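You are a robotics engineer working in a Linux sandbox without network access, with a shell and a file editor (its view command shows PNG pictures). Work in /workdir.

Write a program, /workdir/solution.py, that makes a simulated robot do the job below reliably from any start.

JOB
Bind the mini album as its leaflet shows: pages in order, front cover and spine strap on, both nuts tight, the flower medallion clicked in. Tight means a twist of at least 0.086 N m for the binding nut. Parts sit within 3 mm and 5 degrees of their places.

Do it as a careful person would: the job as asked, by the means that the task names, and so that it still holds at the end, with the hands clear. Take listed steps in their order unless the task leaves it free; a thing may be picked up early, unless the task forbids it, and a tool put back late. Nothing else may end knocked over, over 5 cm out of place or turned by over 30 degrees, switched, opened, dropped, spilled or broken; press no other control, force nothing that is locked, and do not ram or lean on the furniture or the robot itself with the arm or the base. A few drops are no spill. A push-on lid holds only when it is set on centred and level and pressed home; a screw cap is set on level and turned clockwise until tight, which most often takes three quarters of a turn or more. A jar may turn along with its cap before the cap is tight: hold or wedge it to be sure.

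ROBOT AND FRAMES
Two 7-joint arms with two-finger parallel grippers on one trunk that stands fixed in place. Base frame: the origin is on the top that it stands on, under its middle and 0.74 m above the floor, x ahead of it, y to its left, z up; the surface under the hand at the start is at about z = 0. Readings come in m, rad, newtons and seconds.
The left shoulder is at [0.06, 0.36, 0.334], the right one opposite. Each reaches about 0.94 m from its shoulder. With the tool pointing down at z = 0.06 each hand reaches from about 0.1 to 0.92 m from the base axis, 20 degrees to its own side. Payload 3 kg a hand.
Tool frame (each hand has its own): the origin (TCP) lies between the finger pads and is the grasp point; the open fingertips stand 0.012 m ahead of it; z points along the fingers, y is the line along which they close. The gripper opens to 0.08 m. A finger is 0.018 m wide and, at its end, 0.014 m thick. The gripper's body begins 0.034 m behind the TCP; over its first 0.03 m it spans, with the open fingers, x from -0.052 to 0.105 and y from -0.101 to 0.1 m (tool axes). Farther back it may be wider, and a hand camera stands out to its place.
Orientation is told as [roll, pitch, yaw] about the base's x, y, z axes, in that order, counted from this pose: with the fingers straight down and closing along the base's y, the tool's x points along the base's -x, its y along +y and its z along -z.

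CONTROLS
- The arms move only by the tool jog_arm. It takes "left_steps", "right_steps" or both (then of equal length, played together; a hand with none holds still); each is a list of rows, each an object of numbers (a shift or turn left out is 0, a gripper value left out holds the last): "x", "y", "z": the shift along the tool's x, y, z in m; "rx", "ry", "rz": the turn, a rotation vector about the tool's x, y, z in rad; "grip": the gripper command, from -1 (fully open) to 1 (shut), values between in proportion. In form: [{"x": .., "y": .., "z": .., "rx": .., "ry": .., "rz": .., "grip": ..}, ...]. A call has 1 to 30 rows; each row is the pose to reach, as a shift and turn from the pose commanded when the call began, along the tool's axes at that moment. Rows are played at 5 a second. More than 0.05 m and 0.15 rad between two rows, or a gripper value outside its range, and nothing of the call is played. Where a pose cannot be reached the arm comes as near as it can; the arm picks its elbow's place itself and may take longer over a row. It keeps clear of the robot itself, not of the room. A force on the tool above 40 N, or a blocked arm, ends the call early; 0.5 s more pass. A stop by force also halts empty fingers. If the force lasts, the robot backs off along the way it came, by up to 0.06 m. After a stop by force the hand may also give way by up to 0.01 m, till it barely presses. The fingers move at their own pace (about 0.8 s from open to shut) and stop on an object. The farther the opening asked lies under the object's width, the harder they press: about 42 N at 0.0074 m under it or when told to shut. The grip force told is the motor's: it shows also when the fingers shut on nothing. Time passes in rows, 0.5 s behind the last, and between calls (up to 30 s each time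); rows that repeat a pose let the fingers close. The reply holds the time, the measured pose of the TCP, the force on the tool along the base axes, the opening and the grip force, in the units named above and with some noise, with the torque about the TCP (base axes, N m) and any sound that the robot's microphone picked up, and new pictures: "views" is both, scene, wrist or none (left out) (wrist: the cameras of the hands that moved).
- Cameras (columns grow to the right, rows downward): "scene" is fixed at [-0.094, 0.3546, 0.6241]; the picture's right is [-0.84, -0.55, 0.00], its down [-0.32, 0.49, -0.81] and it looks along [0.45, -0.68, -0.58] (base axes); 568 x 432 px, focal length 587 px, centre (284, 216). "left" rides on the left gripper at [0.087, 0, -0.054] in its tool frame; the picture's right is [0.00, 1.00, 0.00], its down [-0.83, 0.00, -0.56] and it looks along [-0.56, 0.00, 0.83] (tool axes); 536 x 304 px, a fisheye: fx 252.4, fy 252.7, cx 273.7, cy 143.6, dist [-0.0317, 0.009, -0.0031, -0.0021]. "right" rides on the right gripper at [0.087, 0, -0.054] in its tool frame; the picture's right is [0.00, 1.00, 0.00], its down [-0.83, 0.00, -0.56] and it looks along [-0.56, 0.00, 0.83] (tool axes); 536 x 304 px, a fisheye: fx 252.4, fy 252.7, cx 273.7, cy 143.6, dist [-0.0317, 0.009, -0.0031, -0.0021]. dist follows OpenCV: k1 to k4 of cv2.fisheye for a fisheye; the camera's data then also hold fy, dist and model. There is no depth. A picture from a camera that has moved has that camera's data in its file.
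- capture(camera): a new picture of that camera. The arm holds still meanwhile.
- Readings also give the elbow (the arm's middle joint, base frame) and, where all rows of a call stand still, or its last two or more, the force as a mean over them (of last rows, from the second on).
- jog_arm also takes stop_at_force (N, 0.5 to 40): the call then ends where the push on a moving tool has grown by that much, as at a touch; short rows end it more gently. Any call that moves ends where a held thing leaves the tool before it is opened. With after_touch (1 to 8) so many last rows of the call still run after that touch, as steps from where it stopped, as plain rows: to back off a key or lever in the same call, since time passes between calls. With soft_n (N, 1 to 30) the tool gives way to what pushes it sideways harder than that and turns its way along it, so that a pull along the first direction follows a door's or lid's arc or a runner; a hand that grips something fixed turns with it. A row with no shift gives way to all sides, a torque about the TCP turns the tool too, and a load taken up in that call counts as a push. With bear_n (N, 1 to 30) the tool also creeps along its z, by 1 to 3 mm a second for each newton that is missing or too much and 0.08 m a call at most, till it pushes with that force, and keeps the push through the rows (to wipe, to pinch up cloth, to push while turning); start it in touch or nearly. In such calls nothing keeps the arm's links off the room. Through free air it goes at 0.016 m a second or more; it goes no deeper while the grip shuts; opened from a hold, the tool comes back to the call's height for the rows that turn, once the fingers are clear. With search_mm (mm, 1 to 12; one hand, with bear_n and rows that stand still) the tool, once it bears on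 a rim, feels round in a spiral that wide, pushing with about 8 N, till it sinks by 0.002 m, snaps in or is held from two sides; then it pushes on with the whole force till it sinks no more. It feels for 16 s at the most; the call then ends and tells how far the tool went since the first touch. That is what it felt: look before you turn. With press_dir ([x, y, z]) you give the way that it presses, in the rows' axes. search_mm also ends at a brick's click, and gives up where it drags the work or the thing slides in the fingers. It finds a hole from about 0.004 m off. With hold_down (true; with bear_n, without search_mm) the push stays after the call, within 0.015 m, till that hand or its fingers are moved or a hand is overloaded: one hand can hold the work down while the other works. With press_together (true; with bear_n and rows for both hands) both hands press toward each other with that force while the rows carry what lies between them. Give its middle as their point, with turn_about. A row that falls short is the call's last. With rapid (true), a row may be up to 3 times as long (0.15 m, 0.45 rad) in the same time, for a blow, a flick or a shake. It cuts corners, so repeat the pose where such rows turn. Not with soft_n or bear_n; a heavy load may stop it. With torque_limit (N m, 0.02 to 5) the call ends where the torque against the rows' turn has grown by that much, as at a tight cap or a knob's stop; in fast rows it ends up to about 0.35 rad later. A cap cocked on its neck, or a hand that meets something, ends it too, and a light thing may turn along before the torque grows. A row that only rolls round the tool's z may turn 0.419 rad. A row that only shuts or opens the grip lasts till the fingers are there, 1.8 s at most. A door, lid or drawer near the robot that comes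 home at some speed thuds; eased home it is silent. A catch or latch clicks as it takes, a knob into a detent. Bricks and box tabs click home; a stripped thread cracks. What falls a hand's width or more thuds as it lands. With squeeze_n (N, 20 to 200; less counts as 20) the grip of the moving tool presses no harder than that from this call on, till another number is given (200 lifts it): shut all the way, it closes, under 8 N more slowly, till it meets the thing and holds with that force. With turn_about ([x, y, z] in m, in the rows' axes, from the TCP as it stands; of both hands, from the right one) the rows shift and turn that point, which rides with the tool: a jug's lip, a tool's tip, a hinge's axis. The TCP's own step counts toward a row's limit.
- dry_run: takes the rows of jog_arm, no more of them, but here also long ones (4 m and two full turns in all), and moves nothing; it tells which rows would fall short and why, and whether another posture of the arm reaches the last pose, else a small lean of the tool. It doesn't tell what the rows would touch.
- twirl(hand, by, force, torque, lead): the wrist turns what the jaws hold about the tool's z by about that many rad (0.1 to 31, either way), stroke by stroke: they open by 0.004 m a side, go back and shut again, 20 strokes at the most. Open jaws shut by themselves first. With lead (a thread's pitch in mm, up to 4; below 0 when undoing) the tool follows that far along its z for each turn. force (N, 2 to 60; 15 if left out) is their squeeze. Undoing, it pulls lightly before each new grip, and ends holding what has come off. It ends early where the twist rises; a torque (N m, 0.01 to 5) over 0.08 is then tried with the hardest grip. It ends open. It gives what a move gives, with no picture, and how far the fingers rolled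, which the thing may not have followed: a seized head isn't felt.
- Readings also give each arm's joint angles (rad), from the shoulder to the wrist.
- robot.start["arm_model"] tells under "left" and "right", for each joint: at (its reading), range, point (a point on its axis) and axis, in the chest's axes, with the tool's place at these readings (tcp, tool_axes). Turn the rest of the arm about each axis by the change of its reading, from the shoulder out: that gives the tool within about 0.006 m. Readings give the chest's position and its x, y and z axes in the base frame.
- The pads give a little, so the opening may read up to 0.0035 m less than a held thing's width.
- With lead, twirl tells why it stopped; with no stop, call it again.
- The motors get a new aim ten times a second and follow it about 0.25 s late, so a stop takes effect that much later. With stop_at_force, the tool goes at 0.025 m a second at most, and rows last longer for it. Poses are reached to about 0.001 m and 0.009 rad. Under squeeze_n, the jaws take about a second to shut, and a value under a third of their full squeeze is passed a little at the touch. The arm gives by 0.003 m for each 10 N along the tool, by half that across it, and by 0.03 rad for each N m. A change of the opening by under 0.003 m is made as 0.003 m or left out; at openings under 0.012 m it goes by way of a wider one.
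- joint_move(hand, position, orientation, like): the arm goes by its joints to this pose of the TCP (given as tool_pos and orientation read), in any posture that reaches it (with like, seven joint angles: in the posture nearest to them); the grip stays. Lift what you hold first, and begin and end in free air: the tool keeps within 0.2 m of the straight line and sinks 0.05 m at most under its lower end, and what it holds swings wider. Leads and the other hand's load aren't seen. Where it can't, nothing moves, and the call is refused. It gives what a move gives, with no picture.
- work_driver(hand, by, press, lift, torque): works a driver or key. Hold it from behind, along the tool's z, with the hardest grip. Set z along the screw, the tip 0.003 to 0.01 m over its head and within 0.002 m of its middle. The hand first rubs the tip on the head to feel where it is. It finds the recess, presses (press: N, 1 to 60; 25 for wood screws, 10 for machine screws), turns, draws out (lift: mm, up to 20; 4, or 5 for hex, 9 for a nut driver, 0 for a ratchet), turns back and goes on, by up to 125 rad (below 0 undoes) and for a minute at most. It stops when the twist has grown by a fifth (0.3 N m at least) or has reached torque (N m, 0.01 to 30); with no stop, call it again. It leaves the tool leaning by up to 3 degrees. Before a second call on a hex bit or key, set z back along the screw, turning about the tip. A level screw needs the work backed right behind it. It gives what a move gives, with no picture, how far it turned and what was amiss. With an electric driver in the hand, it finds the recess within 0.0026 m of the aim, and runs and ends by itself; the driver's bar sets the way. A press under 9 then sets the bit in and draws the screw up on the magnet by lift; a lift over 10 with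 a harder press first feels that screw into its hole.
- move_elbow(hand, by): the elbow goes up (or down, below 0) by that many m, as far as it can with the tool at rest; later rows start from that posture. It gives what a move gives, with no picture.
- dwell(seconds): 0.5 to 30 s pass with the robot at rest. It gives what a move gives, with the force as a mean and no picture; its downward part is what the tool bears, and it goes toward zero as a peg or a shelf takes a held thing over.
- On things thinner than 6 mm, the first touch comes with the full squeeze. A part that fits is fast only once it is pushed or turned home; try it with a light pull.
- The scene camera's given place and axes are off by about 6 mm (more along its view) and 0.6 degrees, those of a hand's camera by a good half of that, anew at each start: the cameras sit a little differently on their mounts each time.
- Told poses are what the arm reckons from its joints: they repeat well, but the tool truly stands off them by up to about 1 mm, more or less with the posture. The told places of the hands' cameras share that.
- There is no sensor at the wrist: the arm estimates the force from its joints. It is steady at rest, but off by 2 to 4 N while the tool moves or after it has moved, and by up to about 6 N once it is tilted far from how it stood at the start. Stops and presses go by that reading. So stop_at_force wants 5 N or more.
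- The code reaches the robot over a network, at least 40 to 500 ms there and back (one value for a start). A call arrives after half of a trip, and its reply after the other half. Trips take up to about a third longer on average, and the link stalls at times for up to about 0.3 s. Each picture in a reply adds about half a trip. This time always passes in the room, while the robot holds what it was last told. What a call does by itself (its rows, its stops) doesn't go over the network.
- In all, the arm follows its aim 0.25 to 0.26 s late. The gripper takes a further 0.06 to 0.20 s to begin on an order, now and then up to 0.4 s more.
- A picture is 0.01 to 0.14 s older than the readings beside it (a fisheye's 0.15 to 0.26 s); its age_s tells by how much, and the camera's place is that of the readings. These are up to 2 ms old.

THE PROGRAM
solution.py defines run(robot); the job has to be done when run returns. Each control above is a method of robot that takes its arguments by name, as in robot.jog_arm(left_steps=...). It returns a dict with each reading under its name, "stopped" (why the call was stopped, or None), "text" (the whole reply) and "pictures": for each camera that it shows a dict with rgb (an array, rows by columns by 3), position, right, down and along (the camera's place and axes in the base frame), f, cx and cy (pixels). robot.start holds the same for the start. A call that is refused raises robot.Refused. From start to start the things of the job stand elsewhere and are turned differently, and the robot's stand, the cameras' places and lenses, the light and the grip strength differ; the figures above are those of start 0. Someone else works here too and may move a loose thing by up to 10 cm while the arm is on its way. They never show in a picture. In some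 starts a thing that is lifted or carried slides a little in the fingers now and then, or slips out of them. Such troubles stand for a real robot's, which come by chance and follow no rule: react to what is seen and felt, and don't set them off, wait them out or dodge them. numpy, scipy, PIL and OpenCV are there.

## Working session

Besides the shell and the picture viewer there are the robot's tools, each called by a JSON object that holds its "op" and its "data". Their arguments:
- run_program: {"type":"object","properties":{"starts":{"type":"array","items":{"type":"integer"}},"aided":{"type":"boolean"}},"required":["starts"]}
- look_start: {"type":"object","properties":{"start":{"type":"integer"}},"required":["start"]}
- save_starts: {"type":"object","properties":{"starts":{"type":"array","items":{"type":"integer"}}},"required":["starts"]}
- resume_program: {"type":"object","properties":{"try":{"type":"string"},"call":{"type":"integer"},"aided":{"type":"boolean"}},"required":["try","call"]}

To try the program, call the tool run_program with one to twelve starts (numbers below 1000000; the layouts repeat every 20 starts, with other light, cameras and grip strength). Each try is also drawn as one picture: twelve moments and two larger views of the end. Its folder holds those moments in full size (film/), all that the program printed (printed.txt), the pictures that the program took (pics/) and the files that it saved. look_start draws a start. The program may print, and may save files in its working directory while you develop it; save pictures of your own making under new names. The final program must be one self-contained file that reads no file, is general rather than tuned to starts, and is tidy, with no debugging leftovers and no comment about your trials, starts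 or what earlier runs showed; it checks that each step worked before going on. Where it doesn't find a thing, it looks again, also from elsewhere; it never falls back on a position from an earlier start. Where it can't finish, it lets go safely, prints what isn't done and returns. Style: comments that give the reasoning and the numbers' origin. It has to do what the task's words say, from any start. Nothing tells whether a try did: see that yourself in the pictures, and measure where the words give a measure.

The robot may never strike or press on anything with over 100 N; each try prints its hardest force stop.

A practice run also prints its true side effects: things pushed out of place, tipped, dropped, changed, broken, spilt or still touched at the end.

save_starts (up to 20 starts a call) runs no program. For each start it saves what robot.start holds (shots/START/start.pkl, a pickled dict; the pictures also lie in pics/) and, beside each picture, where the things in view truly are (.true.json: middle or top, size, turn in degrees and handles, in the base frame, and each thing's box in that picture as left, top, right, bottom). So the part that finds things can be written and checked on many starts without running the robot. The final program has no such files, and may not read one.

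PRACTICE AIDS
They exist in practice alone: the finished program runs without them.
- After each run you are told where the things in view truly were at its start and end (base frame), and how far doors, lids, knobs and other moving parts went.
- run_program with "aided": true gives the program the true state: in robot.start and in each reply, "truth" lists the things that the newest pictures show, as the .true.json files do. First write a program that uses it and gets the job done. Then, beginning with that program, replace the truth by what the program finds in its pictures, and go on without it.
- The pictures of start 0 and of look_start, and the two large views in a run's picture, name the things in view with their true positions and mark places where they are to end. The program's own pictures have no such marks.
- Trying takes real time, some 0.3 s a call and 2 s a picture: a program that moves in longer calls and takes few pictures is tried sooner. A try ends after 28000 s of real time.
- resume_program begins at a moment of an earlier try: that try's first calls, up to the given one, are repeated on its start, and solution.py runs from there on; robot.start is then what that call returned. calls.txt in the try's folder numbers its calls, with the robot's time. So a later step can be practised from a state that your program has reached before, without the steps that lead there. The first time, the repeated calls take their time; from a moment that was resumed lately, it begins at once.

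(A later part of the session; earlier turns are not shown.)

```bash
cd /workdir && cat s/g_job.py
```

```text
# ----------------------------------------------------------------------------------------- job

PAGE_GRIP = -0.004  # between the rails (0.018 from a card's middle), a little away from the brush
# How far the fingertips reach under a part's top; for a page it is 5 mm. Round a nut on its
# post they end 2 mm over the strap's ridge. The strap is held by that ridge, clear of its plate.
DEPTH = {FRONT: 0.0046, NUT: 0.0075, MEDALLION: 0.0055, STRAP: -0.0017}
PLAY = {NUT: 0.0047, MEDALLION: 0.001}  # how far over its seat a part stands before it is fastened
SHOULDER = 0.0173  # where a post's thin thread ends on its 4 mm shank
# A hole finds its rounded post from 1.4 mm off. After a miss the aim goes round at that distance.
HOPS = np.array([(0, 0), (0, 1), (-1, -0.5), (1, -0.5), (0, -1.4), (1.3, 0.8), (-1.3, 0.8)]) * 1.1 * MM
ALL_ROUND = np.arange(24) * np.pi / 12
# The fingers straddle the strap within 0.62 rad; beyond that they would meet its ridge.
SECTOR = 0.5
CREEP = 0.25  # how far the album may creep round under a nut's strokes before it is set straight
NUT_TURNS = (-SECTOR - CREEP, SECTOR + CREEP)
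NUT_OPEN = 0.024
TURN_Z = 0.034  # the TCP while a nut is turned: fingertips 5 mm over the strap
PITCH = 0.0008  # of the thread; a nut meets the strap after PLAY / PITCH = 5.9 turns
NEARLY_DOWN, PAST_TIGHT = 5.5, 7.7  # turns


def tips_under(pitch):
    """How far the fingers reach under the TCP; pitched, with the corner of their 18 mm wide end."""
    return TIPS * np.cos(pitch) + 0.009 * abs(np.sin(pitch))


def pinches(x, y, tips, yaws):
    """Poses of a hand whose fingertips end at this point. Leaning helps close to the robot."""
    return [frame([x, y, tips + tips_under(pitch), yaw, pitch])
            for pitch in (0, -0.25, 0.3, -0.35, 0.55) for yaw in yaws]


def grasps(part):
    """Poses of the hand in the frame of a part that it holds."""
    return pinches(PAGE_GRIP * (part in CARDS), 0, -DEPTH.get(part, 0.005), (0, np.pi) if part.period else ALL_ROUND)


class Job(Lookout):
    """The steps of the job."""

    def __init__(self, robot):
        super().__init__(robot)
        self.snags = []  # where the fingertips were stopped on their way down round the part at hand
        self.loose = None  # a part that seems to be in its place, but could not be fastened there

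    # ----- what is in reach

    def place_of(self, part, album):
        spot = {STRAP: POSTS.mean(0), MEDALLION: SOCKET, NUT: POSTS[self.bound % 2]}.get(part, np.zeros(3))
        return album @ frame([*spot[:2], part.seat])

    def in_place(self, part, pose):
        """Whether a part sits on the album. One that lies beside the posts is over 8 mm off."""
        over = pose[2, 3] - part.seat
        return (apart(pose, self.place_of(part, self.album)) < 0.007 and tilt_of(pose) < 0.13 and over > -0.0017
                and (over < PLAY.get(part, 0) + 0.0017 or part is NUT) and part is not self.loose)

    def seats(self, part, album, held):
        """Poses of a hand that holds the part as `held` and has it in its place on the album."""
        hands = [self.place_of(part, album) @ frame([0, 0, 0, yaw]) @ np.linalg.inv(held)
                 for yaw in np.arange(0, 6.2, part.period or np.pi / 12)]
        if part is MEDALLION:  # the fingers close along the spine, clear of the strap
            hands = [pose for pose in hands if abs(np.sin(turn_between(album, pose))) > 0.9]
        return [pose_of(pose) for pose in hands]

    def plainest(self, pose, choice):
        """All pairs of a hand and a grasp on a thing at this pose, the least leaning first."""
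        def cost(option):
            hand, grasp = option
            yaw, pitch, roll = np.abs(pose_of(pose @ grasp)[3:])
            return 2 * roll + pitch + 1.5 * abs(pose_of(grasp)[4]) + 0.05 * yaw + 0.1 * (hand is self.right)

        return sorted(product(self.hands, choice), key=cost)

    def option(self, part, pose, album, spares=(AMPLE, SCANT)):
        """A hand and grasp that take the part at this pose and bring it to the album, or None."""
        others = [lead[:3, 3] for lead in self.leads.get(part, []) if apart(lead, pose) > part.width]
        others = np.reshape(others + self.snags, (-1, 3))

        def snagged(choice):  # a finger measures 18 by 14 mm, and a nut 16 mm across
            x, y, _ = np.abs(apply(np.linalg.inv(level(pose @ choice[1], 0)), others)).T
            return np.sum((x < 0.02) & (y < part.opening / 2 + 0.028))

        for _, choices in groupby(sorted(self.plainest(pose, grasps(part)), key=snagged), snagged):
            for spare, (hand, grasp) in product(spares, choices):
                def fits(goal):
                    return hand.can(goal, hover(goal), spare=spare)

                if fits(pose_of(pose @ grasp)) and any(map(fits, self.seats(part, album, np.linalg.inv(grasp)))):
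                    return hand, grasp
        return None

    def upright(self, spot, album, turns=(), spares=(AMPLE, SCANT)):
        """A hand and its pose upright over a spot of the album, from which it can make these turns."""
        choice = [frame([*spot[:2], TURN_Z, yaw]) for yaw in (0, np.pi)]
        for spare, (hand, grasp) in product(spares, self.plainest(album, choice)):
            pose = hand.unwind(pose_of(album @ grasp))
            if hand.can(pose, hover(pose), *(turned(pose, turn) for turn in turns), spare=spare):
                return hand, pose
        raise Trouble("no hand reaches the album where it lies")

    def workable(self, album):
        """Whether the steps that are left can be done with the album at this pose."""
        try:
            self.upright(SOCKET, album, (), [AMPLE])
            for post in POSTS[self.bound:]:
                self.upright(post, album, NUT_TURNS, [AMPLE])
        except Trouble:
            return False
        return all(self.option(card, lead, album, [AMPLE]) for card in CARDS for lead in self.leads.get(card, [])[:1])

    def make_room(self):
        """If the album lies too close to the robot, slide it to the nearest good place."""
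        start = pose_of(self.album)[:4]

        def effort(move):
            # A board reaches up to 0.06 from the part on it; the album measures 0.1 by 0.058.
            boards = np.vstack([apply(np.linalg.inv(frame(start + share * move)), self.boards) for share in (0.5, 1)])
            room = np.linalg.norm(np.maximum(np.abs(boards[:, :2]) - [0.05, 0.029], 0), axis=1)
            return np.hypot(*move[:2]) + 0.08 * abs(move[3]) + 2 * np.maximum(0.06 - room, 0).sum()

        if self.workable(self.album):
            return
        steps = np.linspace(-0.14, 0.14, 15)
        margins = np.array([(1, 1, 0, 1), (1, -1, 0, -1), (-1, 1, 0, -1), (-1, -1, 0, 1)]) * [0.006, 0.006, 0, 0.06]
        for move in sorted(np.array(list(product(steps, steps, [0], np.linspace(-0.9, 0.9, 5)))), key=effort):
            if all(self.workable(frame(start + move + margin)) for margin in margins):
                self.slide(frame(start + move))
                return

    def slide(self, goal):
        """Slide the album over the top, by a post that carries no loose nut."""
        covered = self.top is FRONT
        yaws = ALL_ROUND[np.abs(np.sin(ALL_ROUND)) < 0.3] if covered else ALL_ROUND  # across the strap
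        tips = max(self.top.seat, 0.008) + 0.0035  # 1.5 mm over the strap, and over the nut board
        choice = [grasp for k, post in enumerate(POSTS) if not (covered and k == self.bound)
                  for grasp in pinches(*post[:2], tips, yaws)]

        def move(grasp):
            return wrap(pose_of(goal @ grasp) - pose_of(self.album @ grasp))

        for spare, (hand, grasp) in product((AMPLE, SCANT), self.plainest(self.album, choice)):
            start = pose_of(self.album @ grasp)
            end = start + move(grasp)
            if hand.can(start, hover(start), end, hover(end), spare=spare):
                break
        else:
            raise Trouble("no hand reaches a post of the album")
        self.go(hand, hover(start), NUT_OPEN)
        self.see_album(hand.look())
        start = hand.approach(pose_of(self.album @ grasp), 0.02, 0.008, 0)
        hand.shut(200)
        hand.move(start + move(grasp), step=0.006, stop_at_force=2 * TOUCH)
        self.album = level(frame(hand.pose) @ np.linalg.inv(grasp), 0)
        hand.open(NUT_OPEN)
        hand.rise()
        self.see_album(hand.look())

    # ----- picking up

    def close_in(self, part, lead):
        """Follow a lead till the part is measured: hand, grasp and pose, or None."""
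        for _ in range(5):
            option = self.option(part, lead, self.album)
            if option is None:
                lead = self.drag(part, lead) if part in CARDS or part is NUT else None
                if lead is None:
                    return None
                continue
            hand, grasp = option
            sightings = self.sightings(hand, hover(pose_of(lead @ grasp)), part, lead)
            view, pose = next(sightings, (None, None))
            if pose is None:
                return None
            if part in CARDS:  # large enough to show its height and tilt in one picture
                pose = level(pose, pose[2, 3]) if tilt_of(pose) < 0.03 else pose
                if pose[2, 3] < part.seat + 0.002 and on_posts(view, pose):  # it hides the album
                    self.album = level(pose, 0)
            elif apart(pose, lead) < 0.02:
                both = [(view, pose), *islice(sightings, 1)]
                # On the album's spine the strap's ends show poorly, so either picture will do.
                placed = [pose for _, pose in both if part is STRAP and self.in_place(part, pose)]
                if placed:
                    return hand, grasp, placed[0]
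                pose = self.measure(part, both)
            if pose is None:
                return None
            last, lead = lead, pose
            change = Rotation.from_matrix((np.linalg.inv(last) @ pose)[:3, :3]).magnitude()
            if apart(pose, last) < 0.015 and change < 0.2 and hand.can(pose_of(pose @ grasp)):
                return hand, grasp, pose
        return None

    def find(self, part):
        """Hand, grasp and pose for the part, wherever it lies now."""
        leads = self.leads.setdefault(part, [])
        near = (leads[0] if leads else self.album)[:2, 3]
        known = (leads.pop(0) for _ in range(len(leads)))
        for lead in chain(known, [self.place_of(part, self.album)], self.search(part, near)):
            found = self.close_in(part, lead)
            if found:
                leads.insert(0, found[2])
                return found
        raise Trouble(f"the {part.name} is not to be found")

    def better_place(self, view, part, pose, hand, touch):
        """The move that brings a part within reach and, if it has fallen, to a bare bit of the top."""
        flat = level(pose, part.thickness if part.period else pose[2, 3])
        size = np.array([0.05, part.width / 2]) + 0.005
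        room = np.maximum(size, part.opening / 2 + 0.02)  # a finger is 14 mm thick
        grid = np.dstack([*np.meshgrid(*np.linspace(-room, room, 30).T), np.zeros((30, 30))])

        def cost(shift):
            shades, seen = view.sample(apply(flat, grid + shift))
            grey = seen & (np.abs(np.diff(shades)).max(2) < 0.15)  # card, wood and felt have over 0.2
            bare = np.mean(grey | (np.abs(grid + shift)[..., :2] < size).all(2))
            return 1.5 * np.linalg.norm(shift) - bare * (part is not NUT)

        steps = np.linspace(-0.06, 0.06, 13)
        for shift in sorted((np.array([x, y, 0]) for x, y in product(steps, steps) if np.hypot(x, y) > 0.015), key=cost):
            move = np.r_[flat[:3, :3] @ shift, 0, 0, 0]
            if hand.can(touch + move) and self.option(part, frame(0.7 * move) @ flat, self.album):  # it may slip
                return move
        return None

    def drag(self, part, lead):
        """Drag a part that cannot be taken where it lies; returns where it should be then, or None.

        The shut fingertips bear on the part itself, or on a nut's board where a nut once stood.
        """
        spot = lead[:3, 3]
        if part is NUT:
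            nuts = [pose[:3, 3] for pose in (lead, *self.leads[NUT])]
            spot = next((at_height(point, 0.008) for point in self.boards
                         if gap(point, spot) < 0.08 and all(gap(point, nut) > 0.027 for nut in nuts)), None)
        choice = [] if spot is None else self.plainest(frame(spot), pinches(0, 0, 0, ALL_ROUND))
        for hand, grasp in choice:
            touch = pose_of(frame(spot) @ grasp)
            if hand.can(touch, hover(touch), spare=AMPLE) and self.reach(hand, hover(touch), 0.004):
                break
        else:
            return None
        view = hand.look()
        pose = self.sight(view, part, lead)
        if pose is None or apart(pose, lead) > 0.015:
            return pose
        move = self.better_place(view, part, pose, hand, touch)
        if move is None:
            return None
        hand.move(at_height(hand.pose, touch[2] + 0.016), stop_at_force=TOUCH)
        hand.move(at_height(hand.pose, touch[2] - 0.008), step=0.002, stop_at_force=TOUCH)
        hand.move(hand.pose + move, step=0.003, bear_n=TOUCH)  # this follows a card down from its prop
        hand.move(at_height(hand.pose, hand.pose[2] + 0.03), step=0.01)
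        hand.pose = hand.unwind(hand.measured())
        hand.rise()
        self.snags = []
        return frame(move) @ level(pose, part.thickness if part.period else pose[2, 3])

    def pick(self, part, hand, grasp, pose):
        goal = pose_of(pose @ grasp)
        self.go(hand, hover(goal))
        with suppress(Trouble):
            hand.move(hand.approach(goal, 0.02, 0.01, 0.005), step=0.0015, stop_at_force=TOUCH)
        # The ground stops the fingers 2.6 mm short round a fallen page; another card, 5.3 mm.
        short = hand.measured()[2] - goal[2]
        if short > 0.004:
            hand.rise()
            self.snags += list(apply(frame(goal), np.outer([1, -1], [0, part.opening / 2 + 0.007, 0])))
            if len(self.snags) > 2 and part.period and pose[2, 3] < part.rest - 0.003:
                moved = self.drag(part, pose)
                self.leads[part][0] = pose if moved is None else moved
            raise Trouble(f"the fingers have no room round the {part.name}")
        if short > 0.001:  # they must not close while they bear on something
            hand.move(at_height(hand.pose, hand.measured()[2] + 0.0003))
        hand.shut(20)
        if not hand.grips(part):
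            hand.open(part.opening)
            raise Trouble(f"the fingers missed the {part.name}")
        self.leads[part].pop(0)
        self.snags, self.loose = [], None
        hand.load, hand.held, hand.origin = part, np.linalg.inv(frame(hand.measured())) @ pose, pose
        if part not in CARDS:  # the pads square up the strap, and a round part has no yaw of its own
            hand.held = hand.held @ frame([0, 0, 0, pose_of(np.linalg.inv(hand.held))[3]])
            hand.origin = frame(hand.measured()) @ hand.held
        hand.see_load(hand.look(), "taken")
        hand.rise()

    def free_hands(self):
        """Put a held part back where it was, and lift the open fingers clear."""
        for hand in self.hands:
            if hand.load:
                goal, lowest = pose_of(hand.origin @ np.linalg.inv(hand.held)), TIPS
                hand.rise()
                with suppress(Trouble, self.robot.Refused):  # else it is set down where the hand is
                    lowest = goal[2] + MM if self.reach(hand, hover(goal)) else lowest
                if hand.load:
                    hand.move(at_height(hand.pose, lowest), step=0.003, stop_at_force=TOUCH)
                    hand.let_go(hand.origin[2, 3])
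            elif hand.pose[2] < CARRY_Z - MM:
                hand.open(max(hand.read("opening"), NUT_OPEN))
                hand.rise()

    def put_in(self, part, place, fasten=None):
        """Go on from wherever the part is till it is seen in its place, then fasten it."""
        for attempt in range(10):
            try:
                if attempt:  # whatever went wrong may have moved the album
                    self.free_hands()
                    self.search_album()
                self.make_room()
                hand, grasp, pose = self.find(part)
                if not self.in_place(part, pose):
                    self.pick(part, hand, grasp, pose)
                    place(hand)
                    hand, grasp, pose = self.find(part)
                if not self.in_place(part, pose):
                    raise Trouble(f"the {part.name} lies beside its place")
                if fasten:
                    fasten(pose)
                self.leads[part].pop(0)
                return
            except (Trouble, self.robot.Refused) as trouble:
                print("A step did not work out:", trouble)
        raise Trouble("ten attempts have failed")

    # ----- setting down

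    def choose_seat(self, hand):
        """A pose in reach at which the hand has its load in place, with the least turn from here."""
        poses = sorted(map(hand.unwind, self.seats(hand.load, self.album, hand.held)),
                       key=lambda pose: abs(pose[3] - hand.pose[3]))
        for spare, pose in product((AMPLE, SCANT), poses):
            if hand.can(pose, hover(pose), spare=spare):
                return pose
        raise Trouble(f"the {hand.side} hand does not reach the album")

    def aim(self, hand):
        """The pose at which the hand, turned as it is, has its load in place."""
        return min(self.seats(hand.load, self.album, hand.held), key=lambda pose: abs(wrap(pose[3] - hand.pose[3])))

    def insert(self, hand, entry, depth, is_in, hops=HOPS):
        """Lower the load till it has entered its place; returns whether it has.

        Its top is at `entry` when it meets the album, and is lowered by `depth` from there.
        `is_in` judges its pose after that.
        """
        hand.see_load(self.find_album(hand, self.choose_seat(hand)[3]))
        self.go(hand, at_height(self.choose_seat(hand), CARRY_Z))
        lift = entry - hand.load.seat
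        hand.approach(self.aim(hand), lift + 0.016)
        hand.see_load(hand.look())
        for hop in hops:
            hand.rise(self.aim(hand)[2] + lift + 0.008)
            goal = hand.approach(self.aim(hand) + np.r_[hop, np.zeros(4)], lift + 0.01, lift + 0.006, lift + 0.002)
            hand.move(at_height(goal, goal[2] + lift - depth), step=0.0012, stop_at_force=TOUCH)
            if is_in(hand.see_load(hand.look(), "pushed")):
                return True
        return False

    def thread(self, hand):
        """Lower a card or the strap on to both posts and let it drop the last millimetres."""
        part = hand.load
        holes = POSTS - (part is STRAP) * POSTS.mean(0) - [0, 0, part.thickness]

        def height(pose):
            return apply(pose, holes)[:, 2].max()

        if not self.insert(hand, POST_TIP + part.thickness, 0.005, lambda pose: height(pose) < POST_TIP - 0.0025):
            raise Trouble(f"the {part.name} does not find the posts")
        for _ in range(4):
            # A hole that is off by over 0.8 mm catches on the shoulder. Circling inward from the
            # thread's play of 1.3 mm draws the light album to the middle of the holes.
            seat = self.aim(hand)
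            middle = at_height(hand.pose, seat[2] + SHOULDER + 0.002 + part.thickness - part.seat)
            circles = [middle + np.r_[np.cos(k * np.pi / 4), np.sin(k * np.pi / 4), np.zeros(4)] * radius
                       for k, radius in enumerate(np.linspace(0.002, 0.0006, 24))]
            hand.jog([middle] + circles + [middle], stop_at_force=TOUCH)
            # The strap is pressed on lightly. Round a card the fingertips stop 0.9 mm over the stack,
            # which they would drag, and over the nut board.
            lowest = max(seat[2] - 0.0015, max(part.seat - part.thickness, 0.008) + 0.0009 + tips_under(seat[4]))
            hand.move(at_height(middle, lowest), step=0.0012, stop_at_force=TOUCH)
            if height(hand.see_load(hand.look(), "pushed")) < SHOULDER - 0.0005:
                hand.let_go(part.seat)
                return
        raise Trouble(f"the {part.name} sticks on the posts")

    def stack(self, card):
        def note(pose):
            self.album, self.top = level(pose, 0), card
        self.put_in(card, self.thread, note)

    def start_nut(self, hand):
        # On its post the nut stands only 2 mm lower than on the post's tip, and its thread would
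        # carry the album off. So in doubt it is let go there too; the next look tells.
        standing = NUT.seat + PLAY[NUT]
        try:
            self.insert(hand, POST_TIP + NUT.thickness, 0.003, lambda pose: pose[2, 3] < standing + 0.0011, HOPS[:4])
        finally:
            if hand.load and hand.pose[2] < CARRY_Z - 0.01:
                hand.let_go(standing)

    def start_medallion(self, hand):
        standing = MEDALLION.seat + PLAY[MEDALLION]
        if not self.insert(hand, MEDALLION.seat + 0.0025, 0.0025,
                           lambda pose: hand.snapped or pose[2, 3] < standing + 0.0009):
            raise Trouble("the medallion does not find its hole")
        hand.let_go(standing)

    # ----- fastening

    @staticmethod
    def stroke(hand, middle, half, step):
        """Take a new grip on the nut and turn it clockwise from `half` before to `half` after the
        middle pose, bearing on it. Returns the push at the end."""
        free = at_height(hand.pose, middle[2])
        back = list(np.linspace(free, turned(middle, half), 4))
        # The arm gives 1 mm for 2.4 N here, so 6 mm make 14 N; the pads hold about 21 N.
        pressed = at_height(middle, middle[2] - 0.006)
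        turns = [turned(pressed, turn) for turn in np.linspace(half, -half, round(2 * half / step) + 1)]
        openings = [None, NUT_OPEN, None, None, None, 0]
        poses = [free, *back, back[-1], (back[-1] + turns[0]) / 2, *turns]
        if not hand.jog(poses, openings, squeeze_n=200) or not hand.grips(NUT):
            raise Trouble("the fingers lost the nut")
        return hand.read("contact_force")[2]

    def see_swing(self, view):
        """How far the album has turned about the nut in the fingers, by its cover's colours."""
        turns = np.arange(-1.4, 0.7, 0.01)
        pivots = [frame([*view.hand[:2, 3], FRONT.seat, pose_of(self.album)[3] + turn]) for turn in turns]

        def blueness(points):
            points = np.c_[points, np.zeros(len(points))] - POSTS[self.bound]
            shades, seen = view.sample(np.array([apply(pivot, points) for pivot in pivots]))
            return (shades[..., 2] - shades[..., 0]) * seen

        # The fingers may hide much of the navy field, and its gold crosses repeat; both count.
        field, margin = (np.clip(blueness(box(50, -29, 12.5, band) * MM) - 0.1, 0, 0.2).sum(1) for band in (0, 10))
        crosses = FRONT.shape.spots[:, :2]
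        ground = np.min([blueness(crosses + step) for step in 5 * MM * np.r_[np.eye(2), -np.eye(2)]], axis=0)
        return turns[np.argmax(field - margin + 12 * np.clip(ground - blueness(crosses), 0, 0.3).sum(1))]

    def turn_nut(self, turns):
        """Work the nut on from so many turns, till it is tight or the album has crept too far.

        There is no room for the other hand to hold the album, so the push on the nut holds it, and
        also gauges the twist: the album only turns along at 0.016 N m for each newton of push.
        With 7 N or more that is over 0.11 N m, against the 0.086 N m asked for. Should the album
        be wedged, the pads slip instead, at over 0.12 N m. Returns the new count of turns.
        """
        post = POSTS[self.bound]
        hand, over = self.upright(post, self.album, NUT_TURNS)
        self.find_album(hand, over[3])
        hand, over = self.upright(post, self.album, NUT_TURNS)
        self.go(hand, at_height(over, CARRY_Z), NUT_OPEN)
        over = hand.approach(over, 0.015, 0.006, 0)
        unloaded, swing, crept, proofs = hand.read("contact_force")[2], 0, 0, 0
        while turns < PAST_TIGHT and abs(crept) < CREEP:
            # Short, slow strokes at the end keep the album from swinging far.
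            half, step = (SECTOR, 0.25) if turns < NEARLY_DOWN else (0.3, 0.1)
            push = self.stroke(hand, turned(over, swing), half, step) - unloaded
            turns += half / np.pi
            swing = self.see_swing(hand.look())
            if swing < crept - 0.2:  # the picture tells it to 0.05 rad
                # Without the push, the tight nut carries the album back to where it lay.
                free = at_height(hand.pose, hand.measured()[2] + 0.0005)
                hand.move(free, turned(free, -swing))
                swing = crept = self.see_swing(hand.look())
                proofs += push > 7
                turns = PAST_TIGHT if proofs == 3 else max(turns, NEARLY_DOWN)
            elif half == SECTOR:
                crept = swing
        hand.jog([at_height(hand.pose, hand.measured()[2] + 0.0005)] * 2, [None, NUT_OPEN])
        hand.rise()
        self.album = self.album @ frame([*post, swing]) @ frame(-post)
        return turns

    def screw(self, pose):
        """Run the nut down from where it stands and tighten it."""
        sunk = NUT.seat + PLAY[NUT] - pose[2, 3]
        home, turns = self.album, self.turn_nut(sunk / PITCH if sunk > MM else 0)  # under 1 mm is not sure
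        while turns < PAST_TIGHT:
            self.slide(home)
            turns = self.turn_nut(turns)
        found = self.close_in(NUT, self.place_of(NUT, self.album))
        if found and found[2][2, 3] > NUT.seat + 0.0015:
            raise Trouble("the nut has not gone down to the strap")
        self.bound += 1

    def click(self, pose):
        """Press the medallion home with the fingertips; the pads would slip at the 22 N it takes."""
        hand, over = self.upright(SOCKET, self.album)
        over = np.r_[pose[:2, 3], MEDALLION.seat + TIPS, over[3:]]
        self.go(hand, hover(over), 0.004)
        over = hand.approach(over, 0.015, 0.008)
        hand.move(at_height(over, over[2] - 0.012), step=0.001, stop_at_force=32)
        hand.rise()
        if not (self.left.snapped or self.right.snapped):
            self.loose = MEDALLION
            raise Trouble("the medallion did not click")
```

```bash
cd /workdir && cat s/h_run.py s/y_debug.py mk.sh res.py sm.sh F.sh show.py ed.py
```

```text
def run(robot):
    job = Job(robot)
    steps = [("finding the kit", job.survey, ()),
             *((card.name, job.stack, (card,)) for card in CARDS),
             (STRAP.name, job.put_in, (STRAP, job.thread)),
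             ("first nut", job.put_in, (NUT, job.start_nut, job.screw)),
             ("second nut", job.put_in, (NUT, job.start_nut, job.screw)),
             (MEDALLION.name, job.put_in, (MEDALLION, job.start_medallion, job.click))]
    try:
        while steps:
            _, step, arguments = steps[0]
            step(*arguments)
            steps.pop(0)
        print("The album is bound.")
    except (Trouble, robot.Refused) as trouble:
        print(f"Giving up, as {trouble}. Not done:", ", ".join(name for name, _, _ in steps))
    for step in (job.free_hands, job.left.park, job.right.park):
        with suppress(Trouble, robot.Refused):
            step()

# ---- debugging only
import pickle, json, time, os
LOG=open('log.txt','w')
_print=print
def log(*a): _print(*a,file=LOG,flush=True)
def mm(x): return np.round(np.asarray(x)*1000,1).tolist()
TRUTH={}; COUNT=[0]
def tnote(rep):
    seen={}
    for t in rep.get('truth') or []: seen.setdefault(t['name'],[]).append(t)
    TRUTH.update(seen)
def tshow(*names): return [(n[:12],t['centre'],t['yaw']+90,t['tilt']) for n in names for t in TRUTH.get(n,[])]
def _look(self):
    self.reading=self.robot.dwell(seconds=0.5); self.check_load()
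    rep=self.robot.capture(camera=self.side); tnote(rep); COUNT[0]+=1
    pickle.dump(dict(pic=rep['pictures'][self.side],truth=rep.get('truth'),cmd=self.pose,side=self.side,meas=self.measured(),mount=self.mount,held=self.held,load=self.load and self.load.name),open('v%03d.pkl'%COUNT[0],'wb'))
    log('  v%03d'%COUNT[0],'t%.0f'%self.reading['time'],self.side,mm(self.measured()),'q3 %.2f'%self.read('joint angles')[2],'open',self.read('opening'),'F',self.read('contact_force'),'Mz',self.read('moment')[2],'g',self.read('finger_force'))
    return View(rep['pictures'][self.side],self.measured(),self.mount)
Hand.look=_look
def spy(cls,name,show):
    f=getattr(cls,name)
    def g(self,*a,**k):
        r=f(self,*a,**k); log(name,*show(self,r,*a)); return r
    setattr(cls,name,g)
spy(Hand,'calibrate',lambda s,r,a:(mm(s.mount),{p.name[:3]:len(v) for p,v in a.items()}))
spy(Hand,'see_load',lambda s,r,*a:(s.load.name,'held',mm(pose_of(s.held)),'at',mm(pose_of(r)),'share %.2f'%SHARE[0],near(s.load,r)))
spy(Lookout,'see_album',lambda s,r,*a:(mm(pose_of(s.album)[[0,1,3]]),'share %.2f'%SHARE[0],near(BACK,s.album)))
SHARE=[0]
_bf=Shape.best_fit
def bf(self,*a):
    r=_bf(self,*a); SHARE[0]=r[1]; return r
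Shape.best_fit=bf
def near(part,pose):
    ts=[t for n in TRUTH for t in TRUTH[n] if part.name.split()[-1] in n and (part.name.split()[-1]!='cover' or part.name in n) and 'board' not in n]
    if not ts or pose is None: return ''
    t=min(ts,key=lambda t:gap(t['centre'],pose[:2,3])); return 'T',mm(t['centre']),round(wrap(np.radians(t['yaw']+90))*1000),t['tilt'],mm(t['foot_top_z'])
spy(Job,'close_in',lambda s,r,p,l:(p.name,r is not None and (r[0].side,mm(pose_of(r[1])[3:5]),mm(pose_of(r[2])),near(p,r[2]))))
spy(Job,'slide',lambda s,r,g:(mm(pose_of(g)[[0,1,3]]),))
spy(Shape,'triangulate',lambda s,r,*a:(mm(pose_of(r[0])),r[1]))
spy(Lookout,'sight',lambda s,r,v,p,l:(p.name,r is not None and mm(pose_of(r))))
def print(*a):
    log('PRINT',*a)
    if not a[0].startswith('A step'): _print(*a)
PARTS={p.name:p for p in [BACK,STRAP,NUT,MEDALLION]+CARDS}
def checkpoint(J,name):
    r=J.robot.dwell(seconds=0.5)
    L=lambda x: None if x is None else np.round(x,6).tolist()
    st=dict(time=r['time'],leads={p.name:[L(x) for x in l] for p,l in J.leads.items()},album=L(J.album),top=J.top.name,bound=J.bound,boards=L(J.boards),count=COUNT[0],
        hands=[dict(mount=L(h.mount),row=L(h.row),pose=L(h.pose),held=L(h.held),origin=L(h.origin),load=h.load and h.load.name,vp=L(J.viewpoints[h])) for h in J.hands],model={k:J.model[k] for k in J.model})
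    json.dump(st,open('cp_%s.json'%name,'w')); log('CHECKPOINT',name,r['time'])
def restore(robot,st):
    for k,v in st['model'].items(): robot.start.setdefault(k,v)
    robot.start.update(st['model'])
    J=Job(robot); J.model=st['model']; A=lambda x: None if x is None else np.array(x)
    J.leads.update({PARTS[n]:[A(x) for x in l] for n,l in st['leads'].items()}); J.album=A(st['album']); J.top=PARTS[st['top']]; J.bound=st['bound']; J.boards=A(st['boards']); COUNT[0]=st['count']
    for h,s in zip(J.hands,st['hands']):
        h.mount,h.row,h.pose,h.held,h.load=A(s['mount']),A(s['row']),A(s['pose']),A(s['held']),PARTS.get(s['load']); J.viewpoints[h]=A(s['vp']); h.origin=A(s['origin'])
    return J
_init=Job.__init__
def init(J,robot):
    tnote(robot.start); _init(J,robot); J.model=json.loads(json.dumps({k:robot.start[k] for k in ('arm_model','chest position')},default=lambda x:x.tolist()))
Job.__init__=init
def _sv(s,r):
    for p,l in s.leads.items(): log(p.name,[mm(pose_of(x)[:4]) for x in l])
    checkpoint(s,'survey'); return ()
spy(Lookout,'survey',_sv)
spy(Job,'put_in',lambda s,r,p,*a:(checkpoint(s,p.name.split()[p in (STRAP,NUT,MEDALLION)]+(str(s.bound) if p is NUT else '')),))
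_drive=Arm.drive
HARD=['']
def drive(self,control,goal,**o):
    r=_drive(self,control,goal,**o)
    extra=[l for l in self.reading['text'].split('\n') if not l.startswith(('left','right','chest','time','stop')) and l!=HARD[0]]
    for l in extra:
        if l.startswith('hardest'): HARD[0]=l
    if not r or extra: log('  JOG',r,(self.reading['stopped'] or '')[11:70],mm(goal),mm(self.measured()),self.read('contact_force'),extra)
    if 'by' in o: log('  ELBOW',self.side,'q3',self.read('joint angles')[2])
    if 'like' in o: log('  SWING',self.side,mm(goal),'q3',self.read('joint angles')[2])
    return r
Arm.drive=drive
def scene(robot,*names):
    tnote(robot.capture(camera='scene')); return [(t['centre'],t['yaw']) for n in names for t in TRUTH.get(n,[])]

def nutinfo():
    a=TRUTH['album back cover'][0]; return a['yaw'],[((t['yaw']-a['yaw'])%360,t['centre'][2]) for t in TRUTH.get('binding nut',[]) if gap(t['centre'],a['centre'])<.05]
spy(Job,'see_swing',lambda s,r,v:('%.2f'%r,)+(('T %.2f'%wrap(np.radians(nutinfo()[0]+90)-pose_of(s.album)[3]),nutinfo()[1]) if TRUTH else ()))
spy(Job,'turn_nut',lambda s,r,t:(t,r))
_clear=Arm.clear
def clear(self,poses):
    r=_clear(self,poses)
    if not r: log('  NOTCLEAR',self.side,mm(poses[0]),mm(poses[-1]))
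    return r
Arm.clear=clear
spy(Job,'drag',lambda s,r,p,o:(p.name,mm(pose_of(o)),r is not None and mm(pose_of(r))))
spy(Hand,'shut',lambda s,r,q:(mm(s.measured()),s.read('opening'),s.read('finger_force'),s.read('contact_force')))
#!/bin/bash
cd /workdir
cat s/[a-h]_*.py s/y_debug.py $1 > solution.py
cat >> solution.py <<'X'

_run=run
def run(robot):
    import traceback
    try: _run(robot)
    except Exception: log(traceback.format_exc()); _print('FAILED',traceback.format_exc()[-300:])
X
"""res.py RUN CHECKPOINT zscript : builds solution.py with the state embedded; prints the call to resume at"""
import sys,glob,json,subprocess,re
d=sorted(glob.glob('/workdir/runs/%s*'%sys.argv[1]))[0]
st=json.load(open(f'{d}/cp_{sys.argv[2]}.json'))
subprocess.run(['./mk.sh',sys.argv[3]])
open('/workdir/solution.py','a').write('\nSTATE=%r\n'%st)
L=[l for l in open(d+'/calls.txt') if 'dwell' in l]
def t(l): return float(l.split()[1])
print(d.split('/')[-1],st['time'],min(L,key=lambda l:abs(t(l)-st['time'])))
#!/bin/bash
# summary of runs: sm.sh 045
for d in /workdir/runs/$1_*; do echo "== $(basename $d) $(grep CHECKPOINT $d/log.txt | awk '{printf "%s:%d ", substr($2,1,4), $3}')"; grep -E "PRINT|^slide|^drag|NOTCLEAR|Traceback|Error|hardest|leant|thud|crack" $d/log.txt | grep -v "album is bound" | cut -c1-${2:-200} | head -${3:-8}; done
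#!/bin/bash
# F.sh run checkpoint : compact log from a checkpoint on
awk -v c="CHECKPOINT $2" 'index($0,c){f=1} f' /workdir/runs/$1/log.txt | grep -v "see_swing\|^triang\|SWING right \[400\|SWING left \[400\|^put_in" | sed -E 's/binding nut/nut/; s/spine strap/strap/; s/flower medallion/medal/; s/\(.T., /T/; s/the force on the tool changed by as mu[^[]*//; s/ open / o/; s/Mz [^ ]* //; s/A step did not work out//; s/\.0\b//g; s/, /,/g; s/ hand\)//; s/ F \[[^]]*\] g.*//' | cut -c1-${3:-160}
import pickle,cv2,numpy as np,sys
ims=[]
for a in sys.argv[1:]:
    d,v=a.split(':'); p=pickle.load(open('/workdir/runs/%s/v%s.pkl'%(d,v),'rb')); im=p['pic']['rgb'][...,::-1].copy()
    cv2.putText(im,a[4:],(5,15),0,.5,(255,255,255),1); ims.append(im)
while len(ims)%2: ims.append(ims[0]*0)
cv2.imwrite('/tmp/o.png',cv2.resize(np.vstack([np.hstack(ims[i:i+2]) for i in range(0,len(ims),2)]),None,fx=1.3,fy=1.3,interpolation=cv2.INTER_CUBIC))
def sub(p,a,b):
    p='/workdir/s/'+p if '/' not in p else p
    t=open(p).read(); assert t.count(a)==1,(p,a,t.count(a)); open(p,'w').write(t.replace(a,b))
def between(p,a,b,new):
    """replace from the start of a up to (not including) b"""
    p='/workdir/s/'+p; t=open(p).read(); assert t.count(a)==1,(p,a,t.count(a)); i=t.index(a); j=t.index(b,i+1) if b else len(t); open(p,'w').write(t[:i]+new+t[j:])
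```

{"op": "run_program", "data": {"starts": [100,119,109,108,111,114], "aided": true}}

```text
start 100: the program ran to its end; ended at 1268 s after 862 calls; force stops 0; side effects: none; picture: runs/047_start100/film.png
truly, at the start (base frame, m): album back cover middle [0.261, -0.221, 0.012], turned 97.0 degrees; album page middle [0.434, -0.427, 0.017], turned -88.0 degrees; album page middle [0.425, -0.075, 0.017], turned -88.0 degrees; album page middle [0.432, -0.339, 0.017], turned -88.0 degrees; album page middle [0.427, -0.163, 0.017], turned -88.0 degrees; album front cover middle [0.429, -0.251, 0.018], turned -88.0 degrees; spine strap middle [0.203, -0.059, 0.021], turned -65.0 degrees; binding nut middle [0.224, -0.385, 0.014], turned 112.0 degrees; binding nut middle [0.225, -0.431, 0.014], turned 112.0 degrees; flower medallion middle [0.224, -0.105, 0.02], turned -65.0 degrees; brush glue middle [0.445, 0.07, 0.068], turned -90.0 degrees; album leaflet middle [0.617, -0.204, 0.133], turned -90.0 degrees; nut board middle [0.233, -0.408, 0.004], turned -68.0 degrees; page board middle [0.429, -0.251, 0.008], turned -88.0 degrees; navy card back middle [0.452, 0.14, 0.019], turned -90.0 degrees; inked core middle [0.38, 0.07, 0.02], turned -90.0 degrees
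truly, at the end (base frame, m): album back cover middle [0.283, -0.201, 0.012], turned 99.0 degrees; album page middle [0.283, -0.202, 0.004], turned 99.0 degrees; album page middle [0.282, -0.202, 0.007], turned 99.0 degrees; album page middle [0.282, -0.202, 0.009], turned 99.0 degrees; album page middle [0.283, -0.202, 0.012], turned 99.0 degrees; album front cover middle [0.283, -0.201, 0.014], turned 99.0 degrees; spine strap middle [0.286, -0.222, 0.02], turned -81.0 degrees; binding nut middle [0.255, -0.227, 0.023], turned 100.0 degrees; binding nut middle [0.318, -0.217, 0.023], turned 95.0 degrees; flower medallion middle [0.282, -0.194, 0.02], turned -146.0 degrees
The album is bound.

start 119: the program ran to its end; ended at 1654 s after 1117 calls; force stops 1, the hardest at 79 N; side effects: none; picture: runs/047_start119/film.png
truly, at the start (base frame, m): album back cover middle [0.159, -0.081, 0.012], turned -80.0 degrees; album page middle [0.313, -0.33, 0.017], turned -94.0 degrees; album page middle [0.339, 0.021, 0.017], turned -94.0 degrees; album page middle [0.32, -0.242, 0.017], turned -94.0 degrees; album page middle [0.333, -0.066, 0.017], turned -94.0 degrees; album front cover middle [0.326, -0.154, 0.018], turned -94.0 degrees; spine strap middle [0.17, 0.124, 0.021], turned -110.0 degrees; binding nut middle [0.123, -0.171, 0.014], turned 86.0 degrees; binding nut middle [0.119, -0.221, 0.014], turned 86.0 degrees; flower medallion middle [0.153, 0.077, 0.02], turned -110.0 degrees; album leaflet middle [0.515, -0.095, 0.133], turned -89.0 degrees; brush glue middle [0.345, 0.22, 0.068], turned -90.0 degrees; page board middle [0.326, -0.154, 0.008], turned -94.0 degrees; inked core middle [0.28, 0.22, 0.02], turned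 -90.0 degrees; navy card back middle [0.352, 0.29, 0.019], turned -90.0 degrees; right layer board middle [0.275, 0.255, 0.022], turned -90.0 degrees
truly, at the end (base frame, m): album back cover middle [0.156, -0.06, 0.012], turned -86.0 degrees; album page middle [0.156, -0.06, 0.004], turned -87.0 degrees; album page middle [0.156, -0.059, 0.007], turned -86.0 degrees; album page middle [0.155, -0.059, 0.009], turned -86.0 degrees; album page middle [0.156, -0.059, 0.012], turned -86.0 degrees; album front cover middle [0.157, -0.06, 0.014], turned -86.0 degrees; spine strap middle [0.166, 0.049, 0.013], turned -99.0 degrees; binding nut middle [0.123, -0.041, 0.022], turned -179.0 degrees; binding nut middle [0.187, -0.037, 0.022], turned 160.0 degrees; flower medallion middle [0.157, -0.068, 0.02], turned -106.0 degrees; brush glue middle [0.345, 0.224, 0.068], turned -90.0 degrees; charm leaflet middle [0.534, 0.46, 0.133], turned -90.0 degrees
The album is bound.

start 109: the program ran to its end; ended at 1536 s after 1004 calls; force stops 0; side effects: none; picture: runs/047_start109/film.png
truly, at the start (base frame, m): album back cover middle [0.231, -0.104, 0.012], turned -17.0 degrees; album page middle [0.379, -0.292, 0.017], turned -92.0 degrees; album page middle [0.388, 0.06, 0.017], turned -92.0 degrees; album page middle [0.381, -0.204, 0.017], turned -92.0 degrees; album page middle [0.386, -0.028, 0.017], turned -92.0 degrees; album front cover middle [0.384, -0.116, 0.018], turned -92.0 degrees; spine strap middle [0.202, 0.106, 0.021], turned -116.0 degrees; binding nut middle [0.25, -0.224, 0.014], turned -42.0 degrees; binding nut middle [0.245, -0.305, 0.014], turned 10.0 degrees; flower medallion middle [0.18, 0.061, 0.02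], turned -116.0 degrees; album leaflet middle [0.578, -0.149, 0.133], turned -88.0 degrees; brush glue middle [0.395, 0.22, 0.068], turned -90.0 degrees; navy card back middle [0.402, 0.29, 0.019], turned -90.0 degrees; inked core middle [0.33, 0.22, 0.02], turned -90.0 degrees; charm leaflet middle [0.584, 0.46, 0.133], turned -90.0 degrees; right layer board middle [0.325, 0.255, 0.022], turned -90.0 degrees
truly, at the end (base frame, m): album back cover middle [0.232, -0.099, 0.012], turned -25.0 degrees; album page middle [0.231, -0.099, 0.004], turned -25.0 degrees; album page middle [0.231, -0.099, 0.007], turned -25.0 degrees; album page middle [0.231, -0.099, 0.009], turned -25.0 degrees; album page middle [0.231, -0.099, 0.012], turned -25.0 degrees; album front cover middle [0.231, -0.099, 0.014], turned -26.0 degrees; spine strap middle [0.212, -0.09, 0.02], turned -25.0 degrees; binding nut middle [0.199, -0.119, 0.023], turned -64.0 degrees; binding nut middle [0.226, -0.061, 0.023], turned -14.0 degrees; flower medallion middle [0.238, -0.103, 0.02], turned -127.0 degrees; brush glue middle [0.395, 0.22, 0.068], turned -90.0 degrees
The album is bound.

start 108: the program ran to its end; ended at 1254 s after 898 calls; force stops 0; side effects: none; picture: runs/047_start108/film.png
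truly, at the start (base frame, m): album back cover middle [0.24, -0.078, 0.012], turned -82.0 degrees; album page middle [0.379, -0.328, 0.017], turned -87.0 degrees; album page middle [0.361, 0.024, 0.017], turned -87.0 degrees; album page middle [0.374, -0.24, 0.017], turned -87.0 degrees; album page middle [0.366, -0.064, 0.017], turned -87.0 degrees; album front cover middle [0.37, -0.152, 0.018], turned -87.0 degrees; spine strap middle [0.199, 0.094, 0.021], turned -93.0 degrees; binding nut middle [0.132, -0.204, 0.014], turned 88.0 degrees; binding nut middle [0.15, -0.233, 0.014], turned 9.0 degrees; flower medallion middle [0.197, 0.044, 0.02], turned -93.0 degrees; brush glue middle [0.395, 0.22, 0.068], turned -90.0 degrees; inked core middle [0.33, 0.22, 0.02], turned -90.0 degrees; album leaflet middle [0.565, -0.138, 0.133], turned -86.0 degrees; navy card back middle [0.402, 0.29, 0.019], turned -90.0 degrees; right layer board middle [0.325, 0.255, 0.022], turned -90.0 degrees; picture disc middle [0.33, 0.29, 0.019], turned -90.0 degrees
truly, at the end (base frame, m): album back cover middle [0.234, -0.083, 0.012], turned -79.0 degrees; album page middle [0.235, -0.082, 0.004], turned -78.0 degrees; album page middle [0.235, -0.082, 0.007], turned -78.0 degrees; album page middle [0.234, -0.082, 0.009], turned -78.0 degrees; album page middle [0.235, -0.082, 0.012], turned -78.0 degrees; album front cover middle [0.234, -0.082, 0.014], turned -78.0 degrees; spine strap middle [0.23, -0.062, 0.02], turned -78.0 degrees; binding nut middle [0.199, -0.068, 0.023], turned 61.0 degrees; binding nut middle [0.261, -0.056, 0.023], turned 5.0 degrees; flower medallion middle [0.236, -0.09, 0.02], turned -126.0 degrees; brush glue middle [0.395, 0.22, 0.068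], turned -90.0 degrees
The album is bound.

start 111: the program ran to its end; ended at 846 s after 614 calls; force stops 0; side effects: none; picture: runs/047_start111/film.png
truly, at the start (base frame, m): album back cover middle [0.187, -0.067, 0.012], turned -115.0 degrees; album page middle [0.36, -0.269, 0.017], turned -91.0 degrees; album page middle [0.368, 0.083, 0.017], turned -91.0 degrees; album page middle [0.362, -0.181, 0.017], turned -91.0 degrees; album page middle [0.366, -0.005, 0.017], turned -91.0 degrees; album front cover middle [0.364, -0.093, 0.018], turned -91.0 degrees; spine strap middle [0.165, 0.085, 0.021], turned -82.0 degrees; binding nut middle [0.168, -0.246, 0.014], turned -87.0 degrees; binding nut middle [0.195, -0.286, 0.014], turned 109.0 degrees; flower medallion middle [0.172, 0.035, 0.02], turned -82.0 degrees; album leaflet middle [0.558, -0.119, 0.133], turned -83.0 degrees; brush glue middle [0.395, 0.22, 0.068], turned -90.0 degrees; page board middle [0.364, -0.093, 0.008], turned -91.0 degrees; navy card back middle [0.402, 0.29, 0.019], turned -90.0 degrees; inked core middle [0.33, 0.22, 0.02], turned -90.0 degrees; right layer board middle [0.325, 0.255, 0.022], turned -90.0 degrees
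truly, at the end (base frame, m): album back cover middle [0.185, -0.067, 0.012], turned -116.0 degrees; album page middle [0.185, -0.067, 0.004], turned -116.0 degrees; album page middle [0.272, 0.021, 0.015], turned -106.0 degrees; album page middle [0.185, -0.067, 0.007], turned -116.0 degrees; album page middle [0.366, -0.005, 0.017], turned -91.0 degrees; album front cover middle [0.364, -0.093, 0.018], turned -91.0 degrees; spine strap middle [0.165, 0.085, 0.021], turned -82.0 degrees; binding nut middle [0.168, -0.246, 0.014], turned -87.0 degrees; binding nut middle [0.195, -0.286, 0.014], turned 109.0 degrees; flower medallion middle [0.172, 0.035, 0.02], turned -82.0 degrees; brush glue middle [0.395, 0.22, 0.068], turned -90.0 degrees
Giving up, as ten attempts have failed. Not done: yellow page, purple page, front cover, spine strap, first nut, second nut, flower medallion

start 114: the program ran to its end; ended at 1373 s after 887 calls; force stops 0; side effects: none; picture: runs/047_start114/film.png
truly, at the start (base frame, m): album back cover middle [0.23, -0.324, 0.012], turned 176.0 degrees; album page middle [0.417, -0.516, 0.017], turned -93.0 degrees; album page middle [0.437, -0.165, 0.017], turned -93.0 degrees; album page middle [0.422, -0.428, 0.017], turned -93.0 degrees; album page middle [0.432, -0.253, 0.017], turned -93.0 degrees; album front cover middle [0.427, -0.34, 0.018], turned -93.0 degrees; spine strap middle [0.244, -0.139, 0.021], turned -63.0 degrees; binding nut middle [0.223, -0.507, 0.014], turned 168.0 degrees; binding nut middle [0.218, -0.537, 0.014], turned 76.0 degrees; flower medallion middle [0.267, -0.183, 0.02], turned -63.0 degrees; brush glue middle [0.445, -0.03, 0.068], turned -90.0 degrees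; album leaflet middle [0.614, -0.283, 0.133], turned -92.0 degrees; nut board middle [0.224, -0.512, 0.004], turned -104.0 degrees; page board middle [0.427, -0.34, 0.008], turned -93.0 degrees; navy card back middle [0.452, 0.04, 0.019], turned -90.0 degrees; inked core middle [0.38, -0.03, 0.02], turned -90.0 degrees
truly, at the end (base frame, m): album back cover middle [0.327, -0.279, 0.012], turned 177.0 degrees; album page middle [0.327, -0.279, 0.004], turned 177.0 degrees; album page middle [0.327, -0.279, 0.007], turned 177.0 degrees; album page middle [0.327, -0.279, 0.009], turned 177.0 degrees; album page middle [0.327, -0.278, 0.012], turned 177.0 degrees; album front cover middle [0.327, -0.278, 0.014], turned 176.0 degrees; spine strap middle [0.348, -0.28, 0.02], turned 176.0 degrees; binding nut middle [0.35, -0.248, 0.023], turned 149.0 degrees; binding nut middle [0.346, -0.312, 0.023], turned 56.0 degrees; flower medallion middle [0.319, -0.278, 0.02], turned -66.0 degrees
The album is bound.
```

```bash
cd /workdir && ./sm.sh 047 170 12
```

```text
== 047_start100 surv:117 red:219 gree:298 yell:358 purp:418 fron:476 stra:534 nut1:854 nut2:1203 meda:1263 
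slide [281.1, -201.1, -3007.4]
PRINT A step did not work out: the left hand stopped on its way (None)
== 047_start108 surv:122 red:189 gree:238 yell:289 purp:336 fron:386 stra:458 nut1:844 nut2:1189 meda:1248 
PRINT A step did not work out: the binding nut has slipped out of the fingers
slide [241.8, -82.1, 141.0]
PRINT A step did not work out: the binding nut has slipped out of the fingers
  NOTCLEAR left [167.9, -171.4, 66.4, 76.5, 0.0, 0.0] [137.9, -194.1, 66.4, -970.7, -250.0, 0.0]
  NOTCLEAR left [167.9, -171.4, 66.4, 76.5, 0.0, 0.0] [137.9, -194.1, 66.4, -970.7, -250.0, 0.0]
== 047_start109 surv:126 red:195 gree:255 yell:410 purp:495 fron:568 stra:644 nut1:1001 nut2:1465 meda:1531 
PRINT A step did not work out: the yellow page has slipped out of the fingers
slide [230.0, -102.0, 1194.3]
slide [230.0, -102.0, 1194.3]
slide [230.0, -102.0, 1194.3]
== 047_start111 surv:123 red:183 gree:257 
PRINT A step did not work out: the green page has slipped out of the fingers
PRINT A step did not work out: the album is not where it was
PRINT A step did not work out: the yellow page lies beside its place
PRINT A step did not work out: the album is not where it was
PRINT A step did not work out: the album is not where it was
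PRINT A step did not work out: the album is not where it was
PRINT A step did not work out: the album is not where it was
PRINT A step did not work out: the album is not where it was
PRINT A step did not work out: the album is not where it was
PRINT A step did not work out: the album is not where it was
PRINT A step did not work out: the album is not where it was
PRINT A step did not work out: the album is not where it was
== 047_start114 surv:125 red:251 gree:308 yell:381 purp:438 fron:496 stra:564 nut1:947 nut2:1303 meda:1367 
slide [329.6, -283.5, -1633.1]
slide [326.2, -280.7, -1623.4]
== 047_start119 surv:121 red:182 gree:234 yell:294 purp:405 fron:463 stra:620 nut1:1076 nut2:1501 meda:1648 
PRINT A step did not work out: the purple page has slipped out of the fingers
PRINT A step did not work out: the spine strap has slipped out of the fingers
PRINT A step did not work out: the binding nut has slipped out of the fingers
PRINT A step did not work out: the flower medallion has slipped out of the fingers
PRINT A step did not work out: the left hand stopped on its way (stopped in row 5 (left hand): the force on the tool passed its limit at 79 N (the readings are from after
  NOTCLEAR left [176.2, -60.5, 71.9, 0.0, 0.0, 0.0] [155.2, 75.9, 71.9, -1818.1, -224.4, -66.6]
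```

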